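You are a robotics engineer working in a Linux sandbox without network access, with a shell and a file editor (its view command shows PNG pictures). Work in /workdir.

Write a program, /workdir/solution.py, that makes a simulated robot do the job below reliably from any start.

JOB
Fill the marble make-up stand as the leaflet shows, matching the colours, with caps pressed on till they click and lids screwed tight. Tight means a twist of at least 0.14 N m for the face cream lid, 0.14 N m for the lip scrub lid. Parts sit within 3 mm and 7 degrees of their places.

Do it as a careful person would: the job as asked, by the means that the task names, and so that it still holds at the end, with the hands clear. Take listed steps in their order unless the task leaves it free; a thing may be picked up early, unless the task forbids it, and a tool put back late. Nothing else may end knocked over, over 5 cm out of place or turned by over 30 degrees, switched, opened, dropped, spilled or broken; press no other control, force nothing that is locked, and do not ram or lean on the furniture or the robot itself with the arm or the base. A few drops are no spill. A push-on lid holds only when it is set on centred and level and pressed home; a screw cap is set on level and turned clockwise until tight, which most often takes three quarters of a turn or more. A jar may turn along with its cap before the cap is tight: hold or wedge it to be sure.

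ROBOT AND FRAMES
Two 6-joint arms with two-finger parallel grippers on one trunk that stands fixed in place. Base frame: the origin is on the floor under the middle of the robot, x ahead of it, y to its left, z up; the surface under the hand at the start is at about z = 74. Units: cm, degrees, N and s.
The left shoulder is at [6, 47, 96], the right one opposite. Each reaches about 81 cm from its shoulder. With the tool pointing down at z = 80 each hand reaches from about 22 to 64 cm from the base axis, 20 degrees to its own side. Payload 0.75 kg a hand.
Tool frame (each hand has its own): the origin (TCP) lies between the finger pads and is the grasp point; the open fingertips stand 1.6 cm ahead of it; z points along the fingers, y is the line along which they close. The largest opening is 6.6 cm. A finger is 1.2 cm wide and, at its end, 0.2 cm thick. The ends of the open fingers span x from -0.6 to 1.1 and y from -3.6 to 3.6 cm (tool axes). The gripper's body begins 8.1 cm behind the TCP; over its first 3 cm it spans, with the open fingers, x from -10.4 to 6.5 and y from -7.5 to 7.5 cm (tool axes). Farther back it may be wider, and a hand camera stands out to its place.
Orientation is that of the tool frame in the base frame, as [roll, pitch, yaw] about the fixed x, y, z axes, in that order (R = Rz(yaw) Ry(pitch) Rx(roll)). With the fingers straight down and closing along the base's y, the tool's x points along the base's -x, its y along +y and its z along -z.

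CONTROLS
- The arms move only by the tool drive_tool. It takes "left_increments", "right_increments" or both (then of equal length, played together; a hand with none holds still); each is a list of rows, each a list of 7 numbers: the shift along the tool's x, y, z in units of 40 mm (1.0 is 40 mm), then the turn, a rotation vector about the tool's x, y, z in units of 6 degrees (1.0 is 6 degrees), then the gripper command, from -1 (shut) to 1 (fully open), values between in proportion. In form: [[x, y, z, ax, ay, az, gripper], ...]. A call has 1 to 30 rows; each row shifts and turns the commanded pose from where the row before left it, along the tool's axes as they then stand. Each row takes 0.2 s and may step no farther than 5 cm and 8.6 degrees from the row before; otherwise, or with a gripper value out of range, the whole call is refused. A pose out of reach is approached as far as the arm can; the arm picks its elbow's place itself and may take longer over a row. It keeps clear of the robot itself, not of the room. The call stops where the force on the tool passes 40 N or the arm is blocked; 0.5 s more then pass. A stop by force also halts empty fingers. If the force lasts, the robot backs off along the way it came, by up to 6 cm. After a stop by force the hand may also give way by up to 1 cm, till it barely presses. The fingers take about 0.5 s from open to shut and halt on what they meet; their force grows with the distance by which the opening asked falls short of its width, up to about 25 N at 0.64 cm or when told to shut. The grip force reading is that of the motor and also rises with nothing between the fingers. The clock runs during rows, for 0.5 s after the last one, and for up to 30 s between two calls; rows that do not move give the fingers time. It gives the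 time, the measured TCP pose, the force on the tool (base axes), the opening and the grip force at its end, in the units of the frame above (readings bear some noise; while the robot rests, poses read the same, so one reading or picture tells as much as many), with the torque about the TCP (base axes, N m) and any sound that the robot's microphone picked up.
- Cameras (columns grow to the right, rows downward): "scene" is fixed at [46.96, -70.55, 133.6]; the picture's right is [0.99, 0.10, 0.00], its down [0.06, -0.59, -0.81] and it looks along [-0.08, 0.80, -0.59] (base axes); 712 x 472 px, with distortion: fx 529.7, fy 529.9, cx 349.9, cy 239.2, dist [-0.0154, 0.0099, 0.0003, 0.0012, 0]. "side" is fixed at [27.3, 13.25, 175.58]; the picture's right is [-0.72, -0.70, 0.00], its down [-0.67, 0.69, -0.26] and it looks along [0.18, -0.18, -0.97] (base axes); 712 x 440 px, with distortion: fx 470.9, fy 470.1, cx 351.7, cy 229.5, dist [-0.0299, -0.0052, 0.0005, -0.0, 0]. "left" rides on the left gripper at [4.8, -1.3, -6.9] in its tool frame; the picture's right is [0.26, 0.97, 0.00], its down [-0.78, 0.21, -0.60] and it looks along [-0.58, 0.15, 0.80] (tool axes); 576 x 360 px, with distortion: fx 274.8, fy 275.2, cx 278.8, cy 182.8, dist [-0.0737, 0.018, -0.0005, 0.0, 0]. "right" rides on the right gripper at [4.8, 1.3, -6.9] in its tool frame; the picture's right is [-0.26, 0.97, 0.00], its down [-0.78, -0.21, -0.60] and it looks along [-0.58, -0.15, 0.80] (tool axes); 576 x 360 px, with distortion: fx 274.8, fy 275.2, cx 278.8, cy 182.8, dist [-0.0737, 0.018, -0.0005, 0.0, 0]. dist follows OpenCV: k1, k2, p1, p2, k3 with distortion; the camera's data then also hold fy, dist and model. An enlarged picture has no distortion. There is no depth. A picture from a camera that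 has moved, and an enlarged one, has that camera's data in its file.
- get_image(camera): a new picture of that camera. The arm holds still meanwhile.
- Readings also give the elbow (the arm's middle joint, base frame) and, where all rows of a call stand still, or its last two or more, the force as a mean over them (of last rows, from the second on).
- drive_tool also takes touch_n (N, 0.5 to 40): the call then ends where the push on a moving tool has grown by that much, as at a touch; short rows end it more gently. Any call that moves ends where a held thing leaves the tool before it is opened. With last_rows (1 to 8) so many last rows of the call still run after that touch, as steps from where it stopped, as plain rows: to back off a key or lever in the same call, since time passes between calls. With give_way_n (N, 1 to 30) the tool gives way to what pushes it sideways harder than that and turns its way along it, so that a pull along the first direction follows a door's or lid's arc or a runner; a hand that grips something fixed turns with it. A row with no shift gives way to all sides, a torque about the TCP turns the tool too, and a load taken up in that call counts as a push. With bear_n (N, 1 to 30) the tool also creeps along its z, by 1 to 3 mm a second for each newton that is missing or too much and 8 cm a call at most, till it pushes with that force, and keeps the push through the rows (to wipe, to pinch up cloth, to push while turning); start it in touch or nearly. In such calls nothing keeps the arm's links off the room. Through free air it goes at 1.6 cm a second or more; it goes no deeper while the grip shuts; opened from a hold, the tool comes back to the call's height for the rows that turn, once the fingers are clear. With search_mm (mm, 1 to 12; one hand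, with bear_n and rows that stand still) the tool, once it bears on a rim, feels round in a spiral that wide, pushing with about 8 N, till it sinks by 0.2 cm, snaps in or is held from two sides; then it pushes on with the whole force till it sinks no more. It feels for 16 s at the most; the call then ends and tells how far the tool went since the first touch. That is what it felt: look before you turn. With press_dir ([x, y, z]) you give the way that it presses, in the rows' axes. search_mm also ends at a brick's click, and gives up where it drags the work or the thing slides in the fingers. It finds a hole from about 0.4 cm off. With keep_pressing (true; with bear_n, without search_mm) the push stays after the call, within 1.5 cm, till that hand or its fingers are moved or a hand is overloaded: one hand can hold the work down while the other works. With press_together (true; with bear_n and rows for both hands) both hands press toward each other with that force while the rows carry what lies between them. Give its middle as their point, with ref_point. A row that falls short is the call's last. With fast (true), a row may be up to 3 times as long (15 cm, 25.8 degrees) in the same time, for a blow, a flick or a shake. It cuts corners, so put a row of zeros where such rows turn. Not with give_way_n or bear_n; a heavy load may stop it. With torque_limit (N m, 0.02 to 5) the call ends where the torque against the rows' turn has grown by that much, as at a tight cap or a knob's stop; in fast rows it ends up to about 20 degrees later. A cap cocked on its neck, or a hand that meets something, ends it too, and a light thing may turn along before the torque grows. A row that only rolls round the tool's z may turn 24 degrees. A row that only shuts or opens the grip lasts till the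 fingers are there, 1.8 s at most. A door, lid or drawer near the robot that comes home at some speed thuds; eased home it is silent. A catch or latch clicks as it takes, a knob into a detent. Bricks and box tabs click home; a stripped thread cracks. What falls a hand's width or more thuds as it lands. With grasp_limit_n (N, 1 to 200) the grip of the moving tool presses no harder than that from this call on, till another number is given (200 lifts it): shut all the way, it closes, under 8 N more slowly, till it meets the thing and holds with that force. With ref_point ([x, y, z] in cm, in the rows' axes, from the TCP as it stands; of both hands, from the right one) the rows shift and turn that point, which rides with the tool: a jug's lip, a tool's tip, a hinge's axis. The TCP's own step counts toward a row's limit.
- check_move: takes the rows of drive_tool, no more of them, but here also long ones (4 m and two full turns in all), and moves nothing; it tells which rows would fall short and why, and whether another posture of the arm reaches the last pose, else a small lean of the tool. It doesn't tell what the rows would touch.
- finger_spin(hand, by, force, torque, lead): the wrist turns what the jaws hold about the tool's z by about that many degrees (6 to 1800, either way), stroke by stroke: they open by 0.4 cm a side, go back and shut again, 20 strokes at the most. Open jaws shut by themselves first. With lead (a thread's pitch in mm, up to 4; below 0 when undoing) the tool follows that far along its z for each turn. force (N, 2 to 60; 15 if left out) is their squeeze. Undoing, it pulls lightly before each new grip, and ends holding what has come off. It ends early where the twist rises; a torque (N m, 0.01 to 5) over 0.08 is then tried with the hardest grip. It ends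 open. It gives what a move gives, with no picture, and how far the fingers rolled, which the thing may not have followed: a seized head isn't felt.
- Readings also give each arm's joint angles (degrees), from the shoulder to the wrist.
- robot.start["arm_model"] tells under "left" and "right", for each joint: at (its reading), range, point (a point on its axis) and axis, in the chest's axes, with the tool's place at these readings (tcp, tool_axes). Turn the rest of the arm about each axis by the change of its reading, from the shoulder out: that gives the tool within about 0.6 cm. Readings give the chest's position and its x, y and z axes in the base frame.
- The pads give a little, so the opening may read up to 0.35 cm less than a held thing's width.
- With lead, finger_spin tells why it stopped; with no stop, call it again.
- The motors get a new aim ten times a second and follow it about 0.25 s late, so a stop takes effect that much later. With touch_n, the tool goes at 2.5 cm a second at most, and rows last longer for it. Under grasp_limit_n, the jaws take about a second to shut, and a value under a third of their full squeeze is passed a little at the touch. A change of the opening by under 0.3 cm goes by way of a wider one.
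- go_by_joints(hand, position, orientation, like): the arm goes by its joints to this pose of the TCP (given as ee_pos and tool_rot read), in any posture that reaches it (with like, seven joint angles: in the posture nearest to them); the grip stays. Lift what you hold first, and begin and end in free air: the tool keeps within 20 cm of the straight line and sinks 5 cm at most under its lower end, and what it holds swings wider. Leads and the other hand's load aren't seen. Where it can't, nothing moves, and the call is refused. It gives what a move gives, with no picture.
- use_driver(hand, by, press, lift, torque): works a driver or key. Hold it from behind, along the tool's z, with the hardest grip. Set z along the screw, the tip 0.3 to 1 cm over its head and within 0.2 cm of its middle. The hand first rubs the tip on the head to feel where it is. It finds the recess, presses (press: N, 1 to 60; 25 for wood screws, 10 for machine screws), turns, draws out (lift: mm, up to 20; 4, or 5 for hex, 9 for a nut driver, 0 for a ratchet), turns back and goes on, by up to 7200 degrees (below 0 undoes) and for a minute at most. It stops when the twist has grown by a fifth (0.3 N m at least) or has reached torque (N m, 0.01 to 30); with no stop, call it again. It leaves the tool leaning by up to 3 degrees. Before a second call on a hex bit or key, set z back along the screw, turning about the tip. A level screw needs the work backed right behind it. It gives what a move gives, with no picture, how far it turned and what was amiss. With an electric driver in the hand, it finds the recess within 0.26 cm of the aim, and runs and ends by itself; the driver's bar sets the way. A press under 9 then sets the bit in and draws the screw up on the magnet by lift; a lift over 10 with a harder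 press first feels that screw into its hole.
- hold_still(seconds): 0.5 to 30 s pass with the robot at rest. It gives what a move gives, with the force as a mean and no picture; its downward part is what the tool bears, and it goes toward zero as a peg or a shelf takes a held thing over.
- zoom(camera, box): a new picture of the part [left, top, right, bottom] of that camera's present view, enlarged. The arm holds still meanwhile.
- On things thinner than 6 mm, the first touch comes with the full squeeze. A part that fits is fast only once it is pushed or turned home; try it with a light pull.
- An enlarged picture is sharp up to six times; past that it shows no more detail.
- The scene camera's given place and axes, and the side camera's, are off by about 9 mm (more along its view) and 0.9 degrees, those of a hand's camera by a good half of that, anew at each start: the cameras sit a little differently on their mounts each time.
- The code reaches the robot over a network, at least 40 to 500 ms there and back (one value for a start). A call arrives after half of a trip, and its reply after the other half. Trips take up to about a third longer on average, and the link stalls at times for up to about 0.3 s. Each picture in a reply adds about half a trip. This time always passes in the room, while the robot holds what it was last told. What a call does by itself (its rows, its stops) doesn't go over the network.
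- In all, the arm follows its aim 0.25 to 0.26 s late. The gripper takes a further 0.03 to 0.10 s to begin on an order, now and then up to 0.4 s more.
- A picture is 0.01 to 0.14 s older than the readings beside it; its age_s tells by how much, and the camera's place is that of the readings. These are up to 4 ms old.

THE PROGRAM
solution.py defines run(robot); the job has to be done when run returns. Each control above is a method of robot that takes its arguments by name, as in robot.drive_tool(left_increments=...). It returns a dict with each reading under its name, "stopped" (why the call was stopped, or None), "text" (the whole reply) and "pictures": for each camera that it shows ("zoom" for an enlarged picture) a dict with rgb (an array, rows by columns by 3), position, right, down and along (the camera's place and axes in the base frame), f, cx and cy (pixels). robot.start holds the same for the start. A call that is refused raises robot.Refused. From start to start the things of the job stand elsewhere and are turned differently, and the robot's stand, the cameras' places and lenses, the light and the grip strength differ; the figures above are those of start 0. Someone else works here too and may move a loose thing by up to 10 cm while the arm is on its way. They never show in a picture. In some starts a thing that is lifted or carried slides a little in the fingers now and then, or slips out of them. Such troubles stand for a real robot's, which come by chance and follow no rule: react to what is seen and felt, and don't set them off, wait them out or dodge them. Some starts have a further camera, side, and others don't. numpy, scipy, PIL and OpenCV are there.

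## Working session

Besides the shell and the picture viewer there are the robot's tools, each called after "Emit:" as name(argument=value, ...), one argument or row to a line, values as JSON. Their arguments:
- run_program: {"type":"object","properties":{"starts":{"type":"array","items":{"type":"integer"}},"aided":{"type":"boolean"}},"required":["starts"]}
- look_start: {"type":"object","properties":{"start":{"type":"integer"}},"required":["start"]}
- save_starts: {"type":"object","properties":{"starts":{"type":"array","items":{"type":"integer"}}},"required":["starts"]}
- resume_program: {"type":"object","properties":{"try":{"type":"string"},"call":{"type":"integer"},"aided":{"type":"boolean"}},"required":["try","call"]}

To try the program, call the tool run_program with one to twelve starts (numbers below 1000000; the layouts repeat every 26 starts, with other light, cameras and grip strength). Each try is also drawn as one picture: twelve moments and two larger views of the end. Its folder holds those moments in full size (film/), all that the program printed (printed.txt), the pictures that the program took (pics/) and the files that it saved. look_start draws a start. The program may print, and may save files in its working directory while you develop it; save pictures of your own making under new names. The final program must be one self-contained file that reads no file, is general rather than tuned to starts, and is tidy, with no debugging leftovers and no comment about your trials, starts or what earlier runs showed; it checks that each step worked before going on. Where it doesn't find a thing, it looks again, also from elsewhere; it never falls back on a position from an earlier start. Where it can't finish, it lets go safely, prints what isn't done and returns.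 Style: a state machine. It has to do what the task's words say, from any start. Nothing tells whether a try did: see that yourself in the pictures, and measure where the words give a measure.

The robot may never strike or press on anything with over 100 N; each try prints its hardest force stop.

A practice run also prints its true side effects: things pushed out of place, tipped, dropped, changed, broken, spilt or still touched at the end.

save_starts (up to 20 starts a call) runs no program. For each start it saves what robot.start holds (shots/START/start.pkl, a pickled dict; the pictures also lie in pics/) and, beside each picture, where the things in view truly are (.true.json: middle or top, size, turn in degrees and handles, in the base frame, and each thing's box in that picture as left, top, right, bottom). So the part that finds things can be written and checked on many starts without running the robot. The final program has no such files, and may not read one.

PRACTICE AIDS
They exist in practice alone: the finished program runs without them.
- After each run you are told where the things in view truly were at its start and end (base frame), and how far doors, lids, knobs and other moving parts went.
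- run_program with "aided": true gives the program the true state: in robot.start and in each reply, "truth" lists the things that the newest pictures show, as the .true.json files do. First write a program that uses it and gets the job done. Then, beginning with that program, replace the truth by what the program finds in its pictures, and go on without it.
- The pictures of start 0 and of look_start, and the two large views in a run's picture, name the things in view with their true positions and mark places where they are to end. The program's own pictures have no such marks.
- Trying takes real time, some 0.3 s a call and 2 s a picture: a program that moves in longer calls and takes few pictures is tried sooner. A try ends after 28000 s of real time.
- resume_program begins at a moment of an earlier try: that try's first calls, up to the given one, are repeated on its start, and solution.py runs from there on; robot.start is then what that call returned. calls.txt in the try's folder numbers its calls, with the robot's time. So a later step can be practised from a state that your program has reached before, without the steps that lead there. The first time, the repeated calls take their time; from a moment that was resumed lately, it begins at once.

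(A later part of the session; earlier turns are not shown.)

```bash
cd /workdir && cat src/60_scene* src/55_stand*
```

```text
# ----------------------------------------------------------------- the scene

# Where the fingers take a part: the height of their pads, its width there, how
# far they open for it, and the degrees between the sides they can come from.
Grip = namedtuple("Grip", "height width opening pitch")
# A kind of part: its height, the radius of its foot and of its widest place,
# the height of its foot in the stand or on its base, how far it goes down from
# the first touch to there, and its grips; the second is for when it has fallen.
Kind = namedtuple("Kind", "height foot radius seat entry grips")
KINDS = {
    "lipstick": Kind(6.3, 1.0, 1.0, 1.5, 1.5, [Grip(4.3, 1.48, 3.0, 10), Grip(1.5, 2.0, 3.4, 10)]),
    "cap": Kind(3.8, 1.0, 1.0, 3.2, 3.1, [Grip(2.7, 2.0, 3.4, 10), Grip(1.1, 2.0, 3.4, 10)]),
    "pot": Kind(3.7, 2.1, 2.85, 1.8, 1.2, [Grip(2.6, 4.2, 5.6, 90), Grip(1.2, 4.2, 5.6, 90)]),
    "lid": Kind(1.5, 1.95, 1.95, 2.9, 0.8, [Grip(1.15, 3.9, 5.2, 10), Grip(0.35, 3.9, 5.2, 10)]),
    "brush": Kind(8.1, 1.1, 1.65, 1.4, 1.6, [Grip(7.3, 3.3, 4.8, 10), Grip(3.0, 2.16, 3.6, 10)]),
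}
STEPS = tuple(KINDS)
BASES = {"cap": "lipstick", "lid": "pot"}
LEAFLET_HALF, LEAFLET_LEAN = 21.0, radians(30)
WORK_AREA = ((22, 85), (-58, 58))
MOST_TROUBLES = 12
LIKE_ENOUGH = 0.5
UNEVEN = 0.2        # the shades in an open end differ by more than this share


class Part:
    def __init__(self, kind, colour):
        self.kind, self.colour = kind, colour
        self.name = "brush" if kind == "brush" else f"{colour} {kind}"
        self.size = KINDS[kind]
        self.whole = self.shape = shape_of(kind, colour)
        self.pose = self.base = None
        self.last = np.array([45.0, 0.0, TABLE_Z])
        self.placed = self.doubtful = False
        self.decoys = []
        self.right_way = 0.0
        self.troubles = self.losses = self.searches = self.parkings = 0

    @property
    def wanted(self):
        """Whether it is still to be put in its place, and worth another try."""
        return not self.placed and self.troubles < MOST_TROUBLES

    @property
    def fallen(self):
        return lean(self.pose) > 15

    @property
    def grips(self):
        return self.size.grips if self.fallen else self.size.grips[:1]

    def middle(self, pose=None):
        return apply(self.pose if pose is None else pose, UP * self.size.height / 2)

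    def heights(self, pose):
        """The z of its lowest and of its highest point."""
        z = apply(pose, np.vstack([piece.points for piece in self.whole]))[:, 2]
        return z.min(), z.max()

    def resting(self, R, spot):
        """The pose in which it rests, turned so, with its middle over a spot."""
        pose = frame(R, spot - R[:, 2] * self.size.height / 2)
        return shifted(pose, UP * (spot[2] - self.heights(pose)[0]))

    def laid(self, spot, yaw):
        return self.resting(rot_z(yaw) @ rot_y(radians(85.3 if self.kind == "brush" else 90)), spot)

    def flipped(self, pose):
        return self.levelled(pose @ frame(rot_y(np.pi), UP * self.size.height))

    def stances(self, fallen):
        """Groups of like poses in which it may rest. Caps and lids have the same outline either way up."""
        upright = [standing(0, 0, 0, yaw) for yaw in radians([0, 22, 45, 67] if self.kind == "pot" else [0])]
        if not fallen:
            return [upright]
        yaws = radians(range(0, 180 if self.base else 360, 15))
        groups = [upright] + [[self.laid(np.zeros(3), yaw) for yaw in some] for some in yaws.reshape(-1, 6)]
        return groups + [[self.flipped(pose) for pose in upright]] * (self.kind == "pot")

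    def levelled(self, pose):
        """The same pose to the eye; where it leans much, with its y as level as can be."""
        if plumb(pose):
            return pose
        spin = heading(-pose[2, :2])
        if self.kind == "pot":
            spin -= wrap(spin, np.pi / 2)
        return pose @ frame(rot_z(spin))

    def seen_in(self, view, pose, slimmer=0.0):
        return squeezed(inverse(view.pose) @ pose, slimmer)

    def gloss(self):
        """The sigma of the share by which the part may look too slim."""
        return 0.04 if self.kind in ("lipstick", "cap", "brush") else 0.01

    def sunk(self, depth):
        """What shows of the part when it stands so deep in a hole."""
        return [piece._replace(points=np.maximum(piece.points, (-9, -9, depth)),
                               edges_above=max(piece.edges_above, depth + 0.01)) for piece in self.whole]


class Scene:
    """What is known of the table: the stand, the leaflet behind it and the parts."""

    def __init__(self):
        self.stand = self.leaflet = self.colours = None
        self.parts = [Part(kind, c) for kind in ("lipstick", "cap") for c in STICK_COLOURS]
        self.parts += [Part(kind, c) for kind in ("pot", "lid") for c in POT_COLOURS]
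        self.parts.append(Part("brush", "brown"))
        for part, other in itertools.permutations(self.parts, 2):
            if (other.kind, other.colour) == (BASES.get(part.kind), part.colour):
                part.base = other

    def goal_of(self, part):
        if part.base:
            under = part.base.pose if part.base.placed else self.goal_of(part.base)
            return under @ standing(0, 0, part.size.seat)
        spot = BRUSH_SPOT if part.kind == "brush" else PLACES[self.colours.index(part.colour)].spot
        return self.stand @ standing(*spot, part.size.seat)

    def known(self, *without):
        return [part for part in self.parts if part.pose is not None and part not in without]

    def note(self, part, pose, placed=False):
        part.pose, part.placed = pose, placed
        if pose is not None:
            part.last = pose[:3, 3]
        part.shape = part.sunk(part.size.entry) if placed and not part.base else part.whole

    def move_stand(self, stand):
        for part in self.parts:
            if part.placed:
                part.pose = stand @ inverse(self.stand) @ part.pose
        self.stand = stand

    def over_stand(self, points, margin=0.0):
        local = apply(inverse(self.stand), points)
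        return np.all(np.abs(local[..., :2]) < np.add(STAND_HALF, margin), axis=-1)

    def on_free_table(self, points):
        (x0, x1), (y0, y1) = WORK_AREA
        x, y = points[..., 0], points[..., 1]
        local = apply(inverse(self.leaflet), points)
        behind = (np.abs(local[..., 0]) < LEAFLET_HALF) & (local[..., 1] > 0)
        return (x > x0) & (x < x1) & (y > y0) & (y < y1) & ~behind & ~self.over_stand(points)

    def find_leaflet(self, views):
        """Finds the leaflet's lower edge: table in front of it, paper behind."""
        (x0, x1), (y0, y1) = WORK_AREA
        x, y = np.meshgrid(np.arange(x0, x1 + 10, 0.5), np.arange(y0, y1, 0.5))
        grid = np.stack([x, y, np.full_like(x, TABLE_Z)], axis=-1)
        paper, count = np.zeros_like(x), np.full_like(x, 0.3)
        for view in views:
            local = apply(inverse(view.pose), grid)
            uv = view.project(local)
            seen = view.inside(uv) * (local[..., 2] > 1) * sample(view.clear, uv)
            paper += seen * (view.share_at("grey", uv) - view.share_at("table", uv))
            count += seen
        paper = np.where(self.over_stand(grid, 3.5), -1, paper / count)
        along = np.linspace(-LEAFLET_HALF, LEAFLET_HALF, 29)
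        strips = np.array([[(u, v, 0) for u in along] for v in (0.6, 1.5, -0.6, -1.5)])
        best = (-np.inf, None)
        for yaw in radians(np.arange(-125, -54, 2)):
            points = grid[::2, ::2].reshape(-1, 1, 3) + (strips @ rot_z(yaw).T).reshape(-1, 3)
            values = sample(paper, (points[..., :2] - (x0, y0)) / 0.5).reshape(-1, 2, 2 * len(along)).mean(axis=2)
            scores = values[:, 0] - values[:, 1]
            k = scores.argmax()
            if scores[k] > best[0]:
                best = (scores[k], frame(rot_z(yaw), grid[::2, ::2].reshape(-1, 3)[k]))
        self.leaflet = best[1]

    def find_stand(self, view):
        """Finds the stand anew, wherever it has been pushed."""
        found, guess = match_labels(view, [[colour] for colour in self.colours])
        if len(found) < 4:
            return False

        def moved(x):
            return guess @ standing(x[0], x[1], 0, x[2])
        item = (view, stand_shape(self.colours), lambda x: inverse(view.pose) @ moved(x), self.bare(view))
        fit = fit_contours([item], [0.5, 0.5, 0.05], (8, 5, 3))
        if fit.share > 0.5:
            self.move_stand(moved(fit.x))
        return fit.share > 0.5

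    def bare(self, view, *without):
        """The pixels that show none of the known parts."""
        clear = view.clear
        for part in self.known(*without):
            clear = clear * (1 - view.cover(part.shape, inverse(view.pose) @ part.pose, grow=4))
        return clear

    def strange(self, view, *without):
        """The pixels that show neither known parts nor the stand's labels."""
        labels = stand_shape(self.colours)[:-1]
        return self.bare(view, *without) * (1 - view.cover(labels, inverse(view.pose) @ self.stand, grow=2))

    def clear_for(self, view, part, pose):
        """The pixels in which nothing known can hide the part."""
        clear, eye = view.clear, view.pose[:3, 3]
        distance = norm((part.middle(pose) - eye)[:2])
        for other in self.known(part):
            if norm((other.middle() - eye)[:2]) < distance - 1.5 or (other.base is part and other.placed):
                clear = clear * (1 - view.cover(other.shape, inverse(view.pose) @ other.pose, grow=2))
        beside, seen_from = apply(inverse(self.stand), [part.middle(pose), eye])[:, :2] / STAND_HALF
        outside = np.abs(beside) > 1
        if outside.any() and np.all((np.sign(beside) * seen_from < 1)[outside]):
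            clear = clear * (1 - view.cover(stand_shape(self.colours)[-1:], inverse(view.pose) @ self.stand, grow=2))
        return clear

    def likeness(self, views, part, pose, masks=None):
        """How well the views show a part in a pose; None where they can't tell."""
        masks = masks or [view.clear for view in views]
        marks = np.array([v.likeness(part.shape, part.seen_in(v, pose), mask) for v, mask in zip(views, masks)])
        weights = np.sqrt(marks[:, 1]) * (0.3 + marks[:, 0])
        return float(np.average(marks[:, 0], weights=weights)) if weights.any() else None

    def shown(self, views, part, pose):
        """The likeness of a part in a pose, apart from what is hidden."""
        return self.likeness(views, part, pose, [self.clear_for(view, part, pose) for view in views])

    def refine(self, views, part, pose, across, upright=0.08, tipping=1e-4):
        """Fits a part's pose; the sigmas tell how far it may be off."""
        middle = part.middle(pose)

        def moved(x):
            return shifted(turned(pose, rot_vec(x[3:6]), middle), x[:3])
        items = [(v, part.shape, lambda x, v=v: part.seen_in(v, moved(x), x[6]), self.clear_for(v, part, pose))
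                 for v in views]
        scale = max(v.f / norm(middle - v.pose[:3, 3]) for v in views)
        reach = int(np.clip(max(across, upright) * scale, 4, 24))
        sigma = [across, across, upright, tipping, tipping, 0.25, part.gloss()]
        return part.levelled(moved(fit_contours(items, sigma, (reach, reach // 2 + 1, 3)).x))

    def guesses(self, view, part, clear, fallen):
        """Poses in which a part may rest behind the patches of its colour, each with its likeness."""
        shares = {"lipstick": (0.25, 0.5, 0.9), "cap": (0.5, 0.9), "pot": (0.3, 0.6), "lid": (0.6,), "brush": (0.85,)}
        floors = [(TABLE_Z, self.on_free_table)] + [(TABLE_Z + STAND_HEIGHT, self.over_stand)] * fallen
        blobs = zip(*view.blobs(part.colour, clear))
        for (pixel, size), (level, borne), stances in itertools.product(blobs, floors, part.stances(fallen)):
            tries = []
            for stance, share in itertools.product(stances, shares[part.kind]):
                anchor = apply(stance, UP * share * part.size.height)
                (point,), (area,) = view.on_level(pixel, level + anchor[2])
                pose = shifted(stance, point - anchor)
                if (0.4 if fallen else 0.15) * part.size.foot ** 2 < size * area < 80 and borne(part.middle(pose)):
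                    tries.append((self.likeness([view], part, pose) or 0, pose))
            mark, pose = max(tries, key=lambda guess: guess[0], default=(0, None))
            if mark > 0.27:
                yield mark, pose

    def offers(self, views, part, masks, fallen=False):
        """The poses in which the views may show a part, each with its likeness."""
        guesses = [(mark, pose, view) for view, mask in zip(views, masks)
                   for mark, pose in self.guesses(view, part, mask, fallen)]
        tried = []
        for _, pose, view in sorted(guesses, key=lambda guess: -guess[0]):
            ends = apply(pose, [(0, 0, 0), UP * part.size.height])
            if len(tried) < (30 if fallen else 5) and all(norm(ends - other) > 1.4 for other in tried):
                tried.append(ends)
                pose = self.refine([view], part, pose, 1.0)
                if self.apart(part, pose):
                    yield self.shown(views, part, pose) or 0, pose

    def apart(self, part, pose):
        return all(norm((part.middle(pose) - other.middle())[:2]) > 0.8 * (part.size.foot + other.size.foot)
                   for other in self.known(part))

    def spot(self, views, fallen=False):
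        """Looks in the views for the parts whose places aren't known."""
        DEBUG.keep(self, views)
        masks = [self.strange(view) for view in views]
        offers = [(mark, pose, part) for part in self.parts if part.pose is None
                  for mark, pose in self.offers(views, part, masks, fallen)
                  if mark > LIKE_ENOUGH and all(norm(part.middle(pose) - decoy) > 2.5 for decoy in part.decoys)]
        for mark, pose, part in sorted(offers, key=lambda offer: -offer[0]):
            if part.pose is None and self.apart(part, pose):
                best = [view for view in views if (self.shown([view], part, pose) or 0) > LIKE_ENOUGH]
                self.note(part, self.refine(best or views, part, pose, 0.4))
                part.doubtful, part.right_way = fallen, 0.0
                DEBUG.found(self, part, mark)

    def study(self, views, part):
        """The pose in which close views from several sides show a part, if they do."""
        def mark(pose):
            return self.shown(views, part, pose) or 0
        if not views:
            return None
        near = [lathe(None, [(6, -3), (6, 4)])], frame(p=part.middle())
        masks = [self.strange(view, part) * view.cover(near[0], inverse(view.pose) @ near[1]) for view in views]
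        offers = self.offers(views, part, masks, fallen=True)
        poses = [pose for _, pose in sorted(offers, key=lambda offer: -offer[0])[:5]] + [part.pose]
        poses = [self.refine(views, part, pose, 0.5) for pose in poses]
        poses = sorted((pose for pose in poses if self.apart(part, pose)), key=mark, reverse=True)
        if not poses:
            return None
        pose = poses[0]
        for free in poses[:3]:
            for _ in range(3):
                free = self.refine(views, part, free, 0.6, 0.6, 0.3)
            if mark(free) > mark(pose) + 0.06:
                pose = free
        if part.base and pose[:3, 2] @ part.pose[:3, 2] < 0:
            pose = part.flipped(pose)
        DEBUG.studied(self, views, part, pose, mark(pose), mark(poses[0]))
        return pose if mark(pose) > LIKE_ENOUGH else None

    def confirm(self, views, part):
        """Refines a part's pose, or notes it as lost where the views show it no longer; tells which."""
        pose = self.refine(views, part, part.pose, 0.6)
        mark = self.shown(views, part, pose)
        DEBUG.seen(views[0], part, pose, mark)
        if mark is not None and mark < (0.55 if part.losses < 2 else 0.4):
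            part.losses += 1
            self.note(part, None)
        elif mark is not None:
            self.note(part, pose)
        return part.pose is not None

    def review(self, views, part):
        """Looks at the loose neighbours of a part that may have knocked against them."""
        for other in self.known(part):
            if not other.placed and norm(other.middle() - part.middle()) < 12:
                self.confirm(views, other)

    def closed(self, view, part, pose):
        """Whether the top of a cap or lid in this pose looks closed and so evenly lit (up to 1) or open (down to -1)."""
        pose = self.refine([view], part, pose, 0.3, 0.3)
        x, y = np.meshgrid(*[np.linspace(-1, 1, 41)] * 2)
        face = np.stack([x * part.size.foot, y * part.size.foot, np.full_like(x, part.size.height)], axis=-1)
        uv = view.project(apply(inverse(view.pose) @ pose, face))
        seen = view.inside(uv) & (sample(self.clear_for(view, part, pose), uv) > 0.5)
        shades = np.log(np.sum(sample(cv2.GaussianBlur(view.rgb, (0, 0), 1), uv) * view.gain, axis=2) + 24)
        shifts = itertools.product(np.linspace(-0.2, 0.2, 5), repeat=2)
        discs = [np.hypot(x - a, y - b) < 0.7 for a, b in shifts]
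        spreads = [np.ptp(np.percentile(shades[disc & seen], (10, 90))) for disc in discs if seen[disc].mean() > 0.8]
        DEBUG.end(self, view, part, pose, uv, spreads)
        if not spreads or (self.shown([view], part, pose) or 0) < LIKE_ENOUGH:
            return 0.0
        return float(np.clip(1 - min(spreads) / UNEVEN, -1, 1))

    def update(self, view, *without):
        """Notes loose parts that the view shows in new places, or no longer in their old ones; tells of any."""
        loose = [part for part in self.known(*without) if not part.placed]
        marks = {part: self.shown([view], part, part.pose) for part in loose}
        gone = [part for part in loose if marks[part] is not None and marks[part] < 0.15]
        for part in gone:
            self.note(part, None)
        clear = self.strange(view)
        for part in (part for part in loose if marks[part] is None):
            for mark, pose in self.offers([view], part, [clear]):
                if mark > 0.7 and norm(pose[:3, 3] - part.pose[:3, 3]) > 2:
                    self.note(part, pose)
                    gone.append(part)
        DEBUG.updated(view, self, gone, marks)
        return bool(gone)


# ----------------------------------------------------------------- the stand

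# Ways to look at the stand for measuring an arm: swing, tilt, distance, roll,
# and how far to the arm's own side of the stand's middle it aims.
MEASURING_VIEWS = [(20, 15, 22, -30, 0), (0, 15, 20, 30, 5), (-20, 30, 35, 0, 5), (-40, 45, 30, -30, 5),
                   (-20, 45, 27, 30, -5), (20, 45, 27, 0, -5), (40, 45, 27, 30, 5), (60, 15, 20, -30, 5),
                   (60, 15, 30, 30, 0), (20, 30, 22, 0, 0)]


def match_labels(view, allowed):
    """Picks the stand's labels out of the coloured patches: {place: (colour, pixel)} and the stand's pose."""
    colours, pixels, spots = [], [], []
    for colour in STICK_COLOURS + POT_COLOURS:
        middles, sizes = view.blobs(colour, view.clear)
        points, areas = view.on_level(middles, TABLE_Z + STAND_HEIGHT)
        for middle, point, area in zip(middles, points, sizes * areas):
            if 1.2 < area < 7:
                colours.append(colour)
                pixels.append(middle)
                spots.append(complex(*point[:2]))
    spots = np.array(spots)
    model = np.array([complex(*place.label_spot) for place in PLACES])
    barred = np.array([[0 if c in choice else 99 for c in colours] for choice in allowed])
    best = (0, {}, None)
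    for i, j in itertools.combinations(range(len(PLACES)), 2):
        for a, b in itertools.product(np.flatnonzero(barred[i] == 0), np.flatnonzero(barred[j] == 0)):
            factor = (spots[b] - spots[a]) / (model[j] - model[i])
            if not 0.8 < abs(factor) < 1.25:
                continue
            origin = spots[a] - factor * model[i]
            gaps = np.abs((origin + factor * model)[:, None] - spots) + barred
            found = {k: (colours[n], pixels[n]) for k, n in enumerate(gaps.argmin(axis=1)) if gaps[k, n] < 1.3}
            score = len({c for c, _ in found.values()}) - np.minimum(gaps.min(axis=1), 1.3).mean() / 2
            if score > best[0]:
                best = (score, found, standing(origin.real, origin.imag, TABLE_Z, np.angle(factor)))
    return best[1:]


def read_labels(views, stand):
    """The colour of each place's label."""
    votes = np.zeros((len(PLACES), len(COLOURS)))
    names = list(COLOURS)
    for view in views:
        points = apply(inverse(view.pose) @ stand, [(*place.label_spot, STAND_HEIGHT) for place in PLACES])
        uv = view.project(points)
        seen = view.inside(uv) * sample(view.clear, uv)
        votes += seen[:, None] * np.array([view.share_at(name, uv) for name in names]).T
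    orders = (a + b for a in itertools.permutations(STICK_COLOURS) for b in itertools.permutations(POT_COLOURS))
    return max(orders, key=lambda order: sum(votes[k, names.index(colour)] for k, colour in enumerate(order)))


class Gauge:
    """Finds an arm's errors from what its camera sees of its fingers and of the stand."""

    SIGMA = np.r_[ERROR_SIGMA, 3.0, 3.0, 0.2]

    def __init__(self, arm):
        self.arm = arm
        self.x, self.cov = np.zeros(len(self.SIGMA)), np.diag(self.SIGMA ** 2)
        self.items, self.views = [], []
        self.guess = self.shape = None

    def stand(self, x):
        return self.guess @ standing(x[-3], x[-2], 0, x[-1])

    def seen_from(self, view):
        return lambda x: inverse(self.arm.pose_at(view.q, x) @ self.arm.mount(x)) @ self.stand(x)

    def adopt(self, fit, items):
        self.x, self.cov = fit.x, 4 * fit.cov
        self.items += items
        self.arm.errors = fit.x[:len(ERROR_SIGMA)]

    def add_fingers(self, views):
        items = [(v, finger_shape(v.opening), lambda x: inverse(self.arm.mount(x)), np.ones_like(v.clear))
                 for v in views]
        fit = fit_contours(items, self.SIGMA, (32, 20, 12, 6, 3, 2))
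        if fit.share < 0.5:
            return False
        self.adopt(fit, items)
        self.cov = np.diag(self.SIGMA ** 2)
        self.cov[13:19, 13:19] = 4 * fit.cov[13:19, 13:19]
        return True

    def add_first(self, view, colours):
        """Finds the stand by its labels; their colours may be known or not."""
        found, self.guess = match_labels(view, [[c] for c in colours] if colours else [p.colours for p in PLACES])
        if len(found) < 5:
            return False
        self.shape = stand_shape(colours or [found[k][0] if k in found else None for k in range(len(PLACES))])
        points = np.array([(*PLACES[k].label_spot, STAND_HEIGHT) for k in found])
        pixels = np.array([pixel for _, pixel in found.values()])
        pose, firm = self.seen_from(view), np.linalg.cholesky(np.linalg.inv(self.cov)).T

        def miss(x):
            return np.r_[(view.project(apply(pose(x), points)) - pixels).ravel(), firm @ (x - self.x)]
        return self.add(view, (5, 3, 2), least_squares(miss, self.x, loss="soft_l1").x)

    def add(self, view, reaches=(16, 9, 5, 3, 2), start=None):
        item = (view, self.shape, self.seen_from(view), view.clear)
        fit = fit_contours([item], self.cov, reaches, self.x, start)
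        if fit.count < 40 or fit.share < 0.5:
            return False
        self.adopt(fit, [item])
        self.views.append(view)
        if len(self.views) in (3, 6):
            self.refit()
        return True

    def refit(self):
        self.adopt(fit_contours(self.items, self.SIGMA, (3, 2), start=self.x), [])
```

```bash
cd /workdir && cat src/30_vision*; cat exp/head.py exp/debug.py exp/inject.py exp/e21.py exp/q1.py; cat show.sh
```

```text
# -------------------------------------------------------------------- vision

# Each colour is a streak in the plane (log r/g, log b/g) of a picture balanced
# on the table: its two ends, its width and its range of brightness.
COLOURS = {
    "table": ((-0.10, 0.07), (-0.19, 0.15), 0.06, 42, 200),
    "grey": ((0.00, 0.00), (0.14, -0.11), 0.055, 78, 400),
    "dim": ((0.01, 0.01), (0.14, -0.07), 0.055, 42, 72),
    "black": ((-0.15, 0.12), (0.08, -0.05), 0.07, 1, 40),
    "teal": ((-0.50, 0.00), (-1.80, -0.07), 0.10, 22, 220),
    "purple": ((0.15, 0.42), (0.70, 0.92), 0.11, 22, 170),
    "pink": ((0.36, 0.12), (0.62, 0.18), 0.08, 62, 400),
    "red": ((0.90, 0.06), (2.00, 0.22), 0.13, 35, 250),
    "orange": ((0.63, -0.45), (0.80, -1.10), 0.09, 58, 400),
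    "brown": ((0.23, -0.09), (0.46, -0.36), 0.07, 22, 100),
    "yellow": ((0.10, -0.42), (0.24, -1.90), 0.10, 35, 400),
}
# Shiny surfaces mirror their surroundings and so shade into other colours.
BLENDS = {
    "glossy red": {"red": 1, "pink": 0.75, "yellow": -1},
    "glossy orange": {"orange": 1, "brown": 0.7, "yellow": -1},
    "glossy pink": {"pink": 1, "yellow": -1},
    "glossy purple": {"purple": 1, "yellow": -1},
    "glossy brown": {"brown": 1, "dim": 0.7, "black": 0.5, "yellow": -1},
    "gold": {"yellow": 1, "brown": 0.8, "orange": 0.4, "dim": 0.3},
    "printed grey": {"grey": 1, "dim": 1, "black": 0.5, "brown": 0.5},
}
TABLE_RGB = np.array([80.0, 92.0, 104.0])


def table_gain(rgb, former):
    """The gain that gives the blue table its usual colour."""
    gain = former
    for _ in range(2):
        x = rgb[::3, ::3].reshape(-1, 3) * gain
        r, g, b = x.T
        blue = (b > 1.13 * r) & (g > 1.04 * r) & (b > 1.04 * g) & (b > 55) & (g < 1.5 * r)
        if blue.mean() < 0.06:
            break
        gain = gain * TABLE_RGB / np.median(x[blue], axis=0)
    return gain


def colour_maps(rgb):
    """Each colour's share in each pixel, in hundredths above 100."""
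    logs = np.log(rgb + 8)
    a, b = logs[..., 0] - logs[..., 1], logs[..., 2] - logs[..., 1]
    value = logs.max(axis=2)
    odds = {}
    for name, ((a0, b0), (a1, b1), width, low, high) in COLOURS.items():
        da, db = a1 - a0, b1 - b0
        t = np.clip(((a - a0) * da + (b - b0) * db) / (da * da + db * db), 0, 1)
        far = ((a - a0 - t * da) ** 2 + (b - b0 - t * db) ** 2) / width ** 2
        far += ((value - np.clip(value, math.log(low + 8), math.log(high + 8))) / 0.1) ** 2
        odds[name] = (1 + far / 6) ** -4
    total = sum(odds.values())
    maps = {name: x / total for name, x in odds.items()}
    for name, blend in BLENDS.items():
        maps[name] = sum(share * maps[colour] for colour, share in blend.items())
    return {name: (100.5 + 100 * x).astype(np.uint8) for name, x in maps.items()}


def sample(image, uv):
    uv = np.asarray(uv, np.float32)
    grid = uv.reshape(-1, uv.shape[-2], 2)
    out = cv2.remap(image, grid, None, cv2.INTER_LINEAR, borderMode=cv2.BORDER_REPLICATE)
    return out.reshape(uv.shape[:-1] + image.shape[2:])


def camera_frame(picture):
    u, _, v = np.linalg.svd(np.c_[picture["right"], picture["down"], picture["along"]])
    return frame(u @ v, picture["position"])


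def facing(shape, T):
    """The pieces of a shape that aren't turned away from the camera."""
    return [p for p in shape if p.face is None or (T[:3, :3] @ p.face) @ apply(T, p.points[0]) < 0]


Contour = namedtuple("Contour", "points found normals offered")


class View:
    """A picture without distortion. Poses given to it are in camera axes."""

    def __init__(self, picture, gain):
        self.rgb = np.array(picture["rgb"], np.uint8)
        self.gain = table_gain(self.rgb, gain).astype(np.float32)
        self.f = picture["f"]
        self.centre = np.array([picture["cx"], picture["cy"]])
        self.size = np.array(self.rgb.shape[1::-1])
        self.maps = colour_maps(cv2.GaussianBlur(self.rgb * self.gain, (0, 0), 0.6))
        self.clear = np.ones(self.rgb.shape[:2], np.uint8)
        self.pose = self.tool = self.q = self.opening = None

    def share(self, colour, region):
        return self.maps[colour][region] / 100 - 1

    def share_at(self, colour, uv):
        return sample(self.maps[colour], uv) / 100 - 1

    def project(self, points):
        return points[..., :2] / np.maximum(points[..., 2:], 0.3) * self.f + self.centre

    def rays(self, uv):
        uv = np.atleast_2d(uv)
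        return np.c_[(uv - self.centre) / self.f, np.ones(len(uv))]

    def on_level(self, uv, z):
        """Where the rays through pixels meet a level plane, and the area of a pixel there."""
        rays = self.rays(uv) @ self.pose[:3, :3].T
        fall = np.maximum(-rays[:, 2], 1e-3)
        depth = (self.pose[2, 3] - z) / fall
        return self.pose[:3, 3] + rays * depth[:, None], (depth / self.f) ** 2 / fall

    def blobs(self, colour, clear):
        """The middles and the sizes of the patches of a colour."""
        mask = (self.share(colour, np.s_[:]) > 0.6) & (clear > 0.5)
        _, _, stats, middles = cv2.connectedComponentsWithStats(mask.astype(np.uint8), connectivity=4)
        keep = np.flatnonzero(stats[1:, cv2.CC_STAT_AREA] >= 8) + 1
        return middles[keep], stats[keep, cv2.CC_STAT_AREA]

    def inside(self, uv, margin=0):
        return np.all((uv >= margin) & (uv <= self.size - 1 - margin), axis=-1)

    def outline(self, points):
        uv = self.project(points)
        return uv, cv2.convexHull(uv.astype(np.float32), returnPoints=False)[:, 0]

    def cover(self, shape, T, grow=0):
        """The pixels that a shape takes up."""
        mask = np.zeros(self.clear.shape, np.uint8)
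        for piece in shape:
            points = apply(T, piece.points)
            points = points[points[:, 2] > 0.5]
            if len(points) > 2:
                uv, hull = self.outline(points)
                cv2.fillConvexPoly(mask, np.round(uv[hull] * 8).astype(np.int32), 1, shift=3)
        if grow:
            mask = cv2.dilate(mask, np.ones((2 * grow + 1,) * 2, np.uint8))
        return mask

    def likeness(self, shape, T, clear):
        """How well the picture shows a shape (0 to 1), and how many of its pixels can be seen."""
        shape = facing(shape, T)
        clouds = [apply(T, piece.points) for piece in shape]
        if min(cloud[:, 2].min() for cloud in clouds) < 1:
            return 0.0, 0
        uv = self.project(np.vstack(clouds))
        band = int(max(2, 0.3 * self.f / T[2, 3]))
        low, high = np.floor(uv.min(axis=0)).astype(int) - 2 * band, np.ceil(uv.max(axis=0)).astype(int) + 2 * band
        if np.any(high < 0) or np.any(low >= self.size) or np.any(high - low > 3 * self.size):
            return 0.0, 0
        paint = np.zeros((high - low)[::-1], np.uint8)
        for k in sorted(range(len(shape)), key=lambda k: (shape[k].face is not None, -norm(clouds[k].mean(axis=0)))):
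            points, hull = self.outline(clouds[k])
            cv2.fillConvexPoly(paint, np.round((points[hull] - low) * 8).astype(np.int32), k + 1, shift=3)
        whole = np.count_nonzero(paint)
        around = cv2.dilate(paint, np.ones((2 * band + 1,) * 2, np.uint8)) > 0
        (x0, y0), (x1, y1) = np.maximum(low, 0), np.minimum(high, self.size)
        here = np.s_[y0:y1, x0:x1]
        own = np.s_[y0 - low[1]:y1 - low[1], x0 - low[0]:x1 - low[0]]
        free = clear[here] > 0.5
        paint, around = paint[own] * free, around[own] & free & (paint[own] == 0)
        counts = np.array([np.count_nonzero(paint == k + 1) for k in range(len(shape))])
        if counts.sum() < max(12, 0.4 * whole):
            return 0.0, 0
        fills = [self.share(p.colour, here)[paint == k + 1].sum() / max(1, counts[k]) for k, p in enumerate(shape)]
        colours = {p.colour.split()[-1] for p in shape} - {"gold", "grey", "black"}
        spill = sum(self.share(colour, here)[around].sum() for colour in colours)
        fill = np.average(fills, weights=np.sqrt(counts))
        return float(fill * counts.sum() / (counts.sum() + 1.5 * spill)), int(counts.sum())

    def rim(self, shape, T, spacing):
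        """For each piece: points of its outline, their pixels and outward normals."""
        shape = facing(shape, T)
        outlines = [self.outline(apply(T, piece.points)) for piece in shape]
        for k, (piece, (uv, hull)) in enumerate(zip(shape, outlines)):
            if piece.edges_above == NO_EDGES or apply(T, piece.points)[:, 2].min() < 1:
                continue
            after = np.roll(hull, -1)
            sides = uv[after] - uv[hull]
            lengths = norm(sides, axis=1) + 1e-9
            ends = np.cumsum(lengths)
            at = np.linspace(0, ends[-1], int(np.clip(ends[-1] / spacing, 8, 160)), endpoint=False)
            i = np.searchsorted(ends, at, side="right")
            t = 1 - (ends[i] - at) / lengths[i]
            points = piece.points[hull[i]] * (1 - t[:, None]) + piece.points[after[i]] * t[:, None]
            pixels = self.project(apply(T, points))
            normals = np.c_[sides[i, 1], -sides[i, 0]] / lengths[i, None]
            normals *= np.sign(np.sum(normals * (pixels - uv[hull].mean(axis=0)), axis=1))[:, None]
            keep = self.inside(pixels, 4) & (points[:, 2] > piece.edges_above)
            if len(hull) <= 4:
                keep &= np.minimum(t, 1 - t) * lengths[i] > 1.5
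            for j, (other, (uv2, hull2)) in enumerate(zip(shape, outlines)):
                if j != k and piece.face is None and other.face is None:
                    keep &= depth_in(uv2[hull2], pixels + 2 * normals) < -0.5
            if keep.any():
                yield piece, points[keep], pixels[keep], normals[keep]

    def contour(self, shape, T, reach, clear=None, spacing=3.0):
        """Finds the outline of a shape within reach pixels of where T puts it."""
        clear = self.clear if clear is None else clear
        steps = np.arange(-reach - 3, reach + 4)
        kernel = np.zeros((len(steps), 2 * reach + 1), np.float32)
        for k in range(2 * reach + 1):
            kernel[k:k + 3, k], kernel[k + 4:k + 7, k] = 1 / 3, -1 / 3
        fine = np.linspace(-2.5, 2.5, 11)
        out, offered = [(np.zeros((0, 3)), np.zeros((0, 2)), np.zeros((0, 2)))], 0
        for piece, points, pixels, normals in self.rim(shape, T, spacing):
            def line(start, s):
                return start[:, None] + s[None, :, None] * normals[:, None]
            drop = self.share_at(piece.colour, line(pixels, steps)) @ kernel
            best = np.argmax(drop * (1 - 0.3 * (steps[3:-3] / (reach + 1)) ** 2), axis=1)
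            good = drop[np.arange(len(best)), best] > 0.4
            found = pixels + (best - reach)[:, None] * normals
            for _ in range(2):
                colours = sample(self.rgb, line(found, fine)) * self.gain
                jump = colours[:, 0] - colours[:, -1]
                contrast = np.sum(jump ** 2, axis=1) + 1e-6
                share = np.einsum("nsc,nc->ns", colours - colours[:, -1:], jump) / contrast[:, None]
                found = found + ((np.clip(share, 0, 1).sum(axis=1) - 0.5) * 0.5 - 2.5)[:, None] * normals
            free = sample(clear, line(pixels, fine)).min(axis=1) > 0.5
            good &= free & (contrast > 150) & self.inside(found, 3)
            good &= sample(clear, line(found, fine)).min(axis=1) > 0.5
            offered += free.sum()
            out.append((points[good], found[good], normals[good]))
        return Contour(*(np.vstack(x) for x in zip(*out)), offered)

    def misfit(self, contour, T):
        return np.sum((self.project(apply(T, contour.points)) - contour.found) * contour.normals, axis=1)


def depth_in(polygon, uv):
    """How far the points lie inside a convex polygon; negative outside."""
    sides = np.roll(polygon, -1, axis=0) - polygon
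    lengths = norm(sides, axis=1)
    polygon, sides = polygon[lengths > 1e-6], sides[lengths > 1e-6] / lengths[lengths > 1e-6, None]
    if len(polygon) < 3:
        return np.full(len(uv), -np.inf)
    inward = np.c_[-sides[:, 1], sides[:, 0]]
    inward *= np.sign(np.sum(inward * (polygon.mean(axis=0) - polygon), axis=1))[:, None]
    return (uv @ inward.T - np.sum(polygon * inward, axis=1)).min(axis=1)


Fit = namedtuple("Fit", "x cov count share")
EDGE_NOISE = 0.5


def fit_contours(items, spread, reaches, mean=None, start=None):
    """Fits parameters to the outlines of shapes; spread is their sigma or covariance beforehand.

    An item is (view, shape, pose in the camera as a function of the parameters, clear mask).
    The fit tells how many outline points agree, and their share of those in view."""
    spread = np.asarray(spread, float)
    prior = np.linalg.inv(spread) if spread.ndim == 2 else np.diag(spread ** -2)
    mean = np.zeros(len(prior)) if mean is None else mean
    x = mean if start is None else start
    for reach in reaches:
        contours = [view.contour(shape, pose(x), reach, clear) for view, shape, pose, clear in items]

        def misfit(y):
            return np.concatenate([it[0].misfit(c, it[2](y)) for it, c in zip(items, contours)])
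        scale = max(0.4, reach / 4)
        for _ in range(3):
            r = misfit(x)
            J = np.array([(misfit(x + 1e-4 * e) - r) / 1e-4 for e in np.eye(len(x))]).T
            weight = 1 / (1 + (r / scale) ** 2) / max(EDGE_NOISE, scale) ** 2
            info = J.T @ (J * weight[:, None]) + prior
            x = x - np.linalg.solve(info, J.T @ (weight * r) + prior @ (x - mean))
    count = int(np.sum(np.abs(misfit(x)) < max(1.0, reaches[-1] / 2)))
    return Fit(x, np.linalg.inv(info), count, count / max(1, sum(c.offered for c in contours)))


def agreement(items, x):
    """The share of the items' outlines that lies where the parameters put it; None where little is in view."""
    count = offered = 0
    for view, shape, pose, clear in items:
        contour = view.contour(shape, pose(x), 3, clear)
        count += np.sum(np.abs(view.misfit(contour, pose(x))) < 1.5)
        offered += contour.offered
    return count / offered if offered > 20 else None


def squeezed(T, share):
    """A round thing's pose in the camera, made slimmer: its glossy flanks mirror what lies behind."""
    across = np.cross(T[:3, 2], T[:3, 3])
    across /= norm(across) + 1e-9
    return frame(T[:3, :3] - share * np.outer(across, across @ T[:3, :3]), T[:3, 3])
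import os,sys
print('numpy loaded before:','numpy' in sys.modules,os.environ.get('OMP_NUM_THREADS'),os.environ.get('OPENBLAS_NUM_THREADS'),os.cpu_count())
os.environ['OMP_NUM_THREADS']=os.environ['OPENBLAS_NUM_THREADS']='1'
import cv2;cv2.setNumThreads(1)
import resource,pickle,time,traceback
np.set_printoptions(precision=1,suppress=True,linewidth=170)
class Debug:
    def __init__(s): s.n=0;s.job=None;s.T={};s.t0=time.time()
    def tname(s,p):
        pre={'teal':'face cream','yellow':'lip scrub'}
        return 'powder brush' if p.kind=='brush' else f'{pre[p.colour]} {p.kind}' if p.colour in pre else f'{p.colour} lipstick'+(' cap' if p.kind=='cap' else '')
    def reply(s): return max((a.reply for a in s.job.arms),key=lambda r:r['time_s'])
    def truth(s,name):
        t=[t for t in s.reply().get('truth') or [] if t['name']==name];return t[0] if t else s.T.get(name)
    def say(s,*a): print('   ',*a)
    def rel(s,part):
        t=s.truth(s.tname(part))
        return f"TRUE {t['centre']} foot {t['foot_top_z'][0]} tilt {t['tilt']} yaw {t['yaw']}" if t else ''
    def state(s,job,state):
        s.job=job;L=job.leg;s.st=state.name
        if state.name=='PICK': print(f"== t={s.reply()['time_s']} real={time.time()-s.t0:.0f} cpu={time.process_time():.0f} mem={resource.getrusage(0).ru_maxrss//1024} PICK {job.part.name} at {job.part.pose[:3,3]} lean {lean(job.part.pose):.0f} {L.arm.side} cost {L.cost:.1f} tilt {np.degrees(np.arctan2(-L.pick[2,0],-L.pick[2,2])):.0f} grip {L.grip.height} halt {None if L.halt is None else (L.halt[:3,3],round(lean(L.halt)))}")
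        elif state.name in('SEARCH','RECOVER','EXAMINE','SET_DOWN','INSPECT','FINISH'): print('==',s.reply()['time_s'],state.name,job.part and job.part.name,job.part and s.rel(job.part))
    def trouble(s,e):
        if not isinstance(e,Trouble): print(traceback.format_exc())
        print('!!',s.reply().get('heard',''),end=' ')
    def hand(s,job,tag):
        a=job.arm;r=a.reply;o=a.offset(job.tool,job.held[:3,3])*10 if tag in('gate','down','pressed') else ''
        print('   ',tag,o,'op',a.opening,'push',a.push,s.rel(job.part),a.heard)
    def turn(s,job,total):
        t=s.truth(s.tname(job.part));a=job.arm
        if a.roll_torque>.17 or total%120==0: print('    turn',total,'tw %.2f'%a.roll_torque,(t['foot_top_z'][0],t['yaw'],t['tilt']) if t else '',a.reply.get('heard',''))
    def draw(s,v,shape,T,im,col=(0,255,0)):
        for p in shape:
            P=apply(T,p.points)
            if P[:,2].min()<.5: continue
            uv,h=v.outline(P); cv2.polylines(im,[np.round(np.clip(uv[h],-1e4,1e4)*16).astype(np.int32)],True,col,1,cv2.LINE_AA,4)
    def image(s,v): return np.clip(v.rgb*v.gain*1.25,0,255).astype(np.uint8).copy()
    def save(s,ims,tag):
        s.n+=1;h=min(i.shape[0] for i in ims);cv2.imwrite(f'd{s.n:03d}_{tag}.jpg'.replace(' ','_'),np.hstack([i[:h][::-1,::-1] for i in ims])[...,::-1]);return f'd{s.n}'
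    def seen(s,v,part,pose,mark):
        im=s.image(v);s.draw(v,part.shape,part.seen_in(v,pose),im)
        print('    seen',mark and round(mark,2),(pose-part.pose)[:3,3]*10,s.save([im],'seen_'+part.name))
    def seat(s,views,part,pose,mark,off):
        ims=[s.image(v) for v in views]
        for v,im in zip(views,ims): s.draw(v,part.shape,part.seen_in(v,pose),im)
        print('    seat',mark and round(mark,2),off[:3]*10,'lean %.1f'%lean(pose),s.save(ims,'seat_'+part.name))
    def found(s,scene,part,mark):
        t=s.truth(s.tname(part));e=norm(part.middle()-t['centre']) if t else -1
        if s.job.part or e>.3 or mark<.6: print('    found',part.name,'%.2f'%mark,part.middle(),'lean %.0f'%lean(part.pose),'err %.2f'%e,s.rel(part))
    def updated(s,v,scene,gone,marks):
        low={p.name:round(m,2) for p,m in marks.items() if m is not None and m<.4}
        if gone or low:
            im=s.image(v)
            for p in scene.known(): s.draw(v,p.shape,p.seen_in(v,p.pose),im)
            print('    update gone',[(p.name,s.rel(p)) for p in gone],low,s.save([im],'update'))
    def held(s,S,items):
        ims=[s.image(v) for v in S.views];sh=[];x=S.x
        for v,shape,pose,clear in items:
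            im=ims[S.views.index(v)];s.draw(v,shape,pose(x),im);c=v.contour(shape,pose(x),3,clear);sh.append(f'{(np.abs(v.misfit(c,pose(x)))<1.5).sum()}/{c.offered}')
            for p in c.found: cv2.circle(im,tuple(np.round(p).astype(int)),1,(255,0,255),-1)
        P=S.tool@S.slipped(x[3:9]);t=s.truth(s.tname(S.part));St=s.truth('marble make-up stand');e=''
        if t and St: e=f"err {(S.part.middle(P)-t['centre']-(S.stand(x)[:3,3]+UP*1.5-St['centre']))*10} truetilt {t['tilt']}"
        print('    held stand',x[:2]*10,'slip',x[3:6]*10,np.degrees(x[6:9]),*(['base',x[9:11]*10,np.degrees(x[11:13])] if S.base else []),*sh,'lean %.1f'%lean(P),e,s.save(ims,'held_'+S.part.name))
    def studied(s,scene,views,part,pose,mark,m0):
        t=s.truth(s.tname(part));ims=[s.image(v) for v in views]
        for v,im in zip(views,ims): s.draw(v,part.shape,part.seen_in(v,pose),im)
        print('    studied',part.name,len(views),'%.2f %.2f'%(mark,m0),part.middle(pose),'lean %.0f yaw %.0f'%(lean(pose),np.degrees(heading(pose[:,2]))),s.rel(part),s.save(ims,'study_'+part.name))
    def end(s,scene,v,part,pose,uv,spreads):
        im=s.image(v);s.draw(v,part.shape,part.seen_in(v,pose),im);im[:123,:123]=cv2.resize(sample(s.image(v),uv),(123,123))
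        n=s.save([im],'end_'+part.name);print('    end',spreads and '%.2f'%min(spreads),n)
        pickle.dump(dict(rgb=v.rgb,gain=v.gain,uv=uv),open(n+'_end.pkl','wb'))
    def keep(s,scene,views):
        s.k=getattr(s,'k',0)+1
        if s.k<2 and views: pickle.dump(dict(views=[dict(pic=v.pic,gain=v.gain,pose=v.pose,tool=v.tool,clear=v.clear>.5,opening=v.opening) for v in views],truth=dict(s.T),stand=scene.stand,leaflet=scene.leaflet,colours=scene.colours,parts=[(p.pose,p.placed) for p in scene.parts]),open(f'views{s.k:02d}.pkl','wb'))
    def watch(s,arm,r):
        job=s.job
        if not job: return
        held=s.tname(job.part) if job.part and job.leg and (job.held is not None or s.st in('TIGHTEN','RELEASE')) else None
        for t in r.get('truth') or []:
            n=t['name'];o=s.T.get(n);s.T[n]=t
            if n==held:
                if arm is job.arm and job.held is not None and s.st in('PICK','CARRY','AIM'):
                    rel=apply(inverse(arm.pose),t['centre'])
                    if s.inhand is not None and norm(rel-s.inhand)>(1.2 if s.st=='CARRY' else .45): print('    ~~',r['time_s'],s.st,'INHAND',n,(rel-s.inhand)*10,t['centre'],'tilt',t['tilt'],'op',arm.opening,'stop',r['stopped'],r.get('heard',''))
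                    s.inhand=rel
            elif o and (norm(np.subtract(t['centre'],o['centre']))>.35 or abs(t['tilt']-o['tilt'])>8): print('    ~~',r['time_s'],s.st,'MOVED',n,o['centre'],'->',t['centre'],'tilt',t['tilt'],'yaw',t['yaw'],r.get('heard',''))
        if not held: s.inhand=None
        if r.get('stopped'): print('    ~~',r['time_s'],'STOP',r['stopped'],'op',arm.opening,'tcp',arm.pose[:3,3],r.get('heard',''))
DEBUG=Debug();DEBUG.inhand=None;DEBUG.st=''
_read=Arm.read
def _rd(a,r): _read(a,r);DEBUG.watch(a,r)
Arm.read=_rd
_vi=View.__init__
def _v(v,pic,gain): _vi(v,pic,gain);v.pic=dict(rgb=v.rgb,f=pic['f'],cx=pic['cx'],cy=pic['cy'])
View.__init__=_v
_run=run
def run(robot):
    try: _run(robot)
    finally: print(' '*2500)

class Inject:
    """debug only: lets the held part go at a random row of a carry"""
    def __init__(s,robot,want): s.robot,s.want,s.left=robot,want,None
    def __getattr__(s,n): return getattr(s.robot,n)
    def drive_tool(s,**k):
        job=DEBUG.job;(key,rows),=k.items()
        if not(job and job.leg and job.held is not None and key.startswith(job.arm.side) and DEBUG.st in('CARRY',)):
            if DEBUG.st!='CARRY': s.left=None
            return s.robot.drive_tool(**k)
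        if s.left is None:
            s.left=10**6
            if s.want(job):
                q=job.arm.joints_for(job.leg.put);n=max(norm(job.leg.put[:3,3]-job.arm.pose[:3,3])/2.2,np.degrees(np.abs(q-job.arm.q).max())/2.6)
                s.left=int(RNG.uniform(0,.9)*n)
        if s.left>=len(rows): s.left-=len(rows);return s.robot.drive_tool(**k)
        g=min(1,2*(job.arm.opening+.7)/6.6-1)
        rows=rows[:s.left]+[r[:6]+[g] for r in rows[s.left:s.left+3]];s.left=10**6
        s.robot.drive_tool(**{key:rows})
        r=dict(s.robot.drive_tool(**{key:[[0.]*6+[-1.]]*6}))
        r['stopped']='stopped in row 1: the held thing left the tool (INJECTED)';return r

def next_leg(job):
    if not hasattr(job,'queue'):
        P=job.scene.parts;job.queue=[P[i] for i in QUEUE(RNG)];job.dropped=set()
    while job.queue:
        p=job.queue[0]
        if p.pose is not None and p.wanted and p.troubles<7 and (not p.base or p.base.placed):
            leg=plan(job.arms,job.scene,p) or clearing(job.arms,job.scene,p)
            if leg: return leg
        print('RESULT',p.name,'placed' if p.placed else 'FAILED','troubles',p.troubles,p.pose is not None and (p.middle(),round(lean(p.pose))),DEBUG.rel(p))
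        job.queue.pop(0)
Job.next_leg=next_leg
Job.inspect=lambda job: State.FINISH
def want(job):
    if job.part in job.dropped or job.part is not job.queue[0] or not DROP(job.part): return False
    job.dropped.add(job.part);return True
def run(robot):
    global RNG
    RNG=np.random.default_rng(int(abs(robot.start['left_ee_pos'][0])*1000)+SEED)
    try: _run(Inject(robot,want))
    finally: print(' '*2500)
SEED=1
DROP=lambda p:True
def QUEUE(r):
    i,j=r.integers(5),r.integers(2)
    return [i,i+5,14] if r.random()<.5 else [10+j,12+j,i]
#!/bin/bash
for f in runs/$1_start${2:-*}/printed.txt; do echo "#### $f"; grep -E "PICK|RESULT|!!|studied|  end |INHAND|Traceback|Error|SET_DOWN|Not done|filled" $f | sed -E 's/real=[0-9]+ cpu=[0-9]+ mem=[0-9]+ //; s/stopped in row.*left the tool/LEFT/; s/  +/ /g' | cut -c1-${W:-170}; done
```

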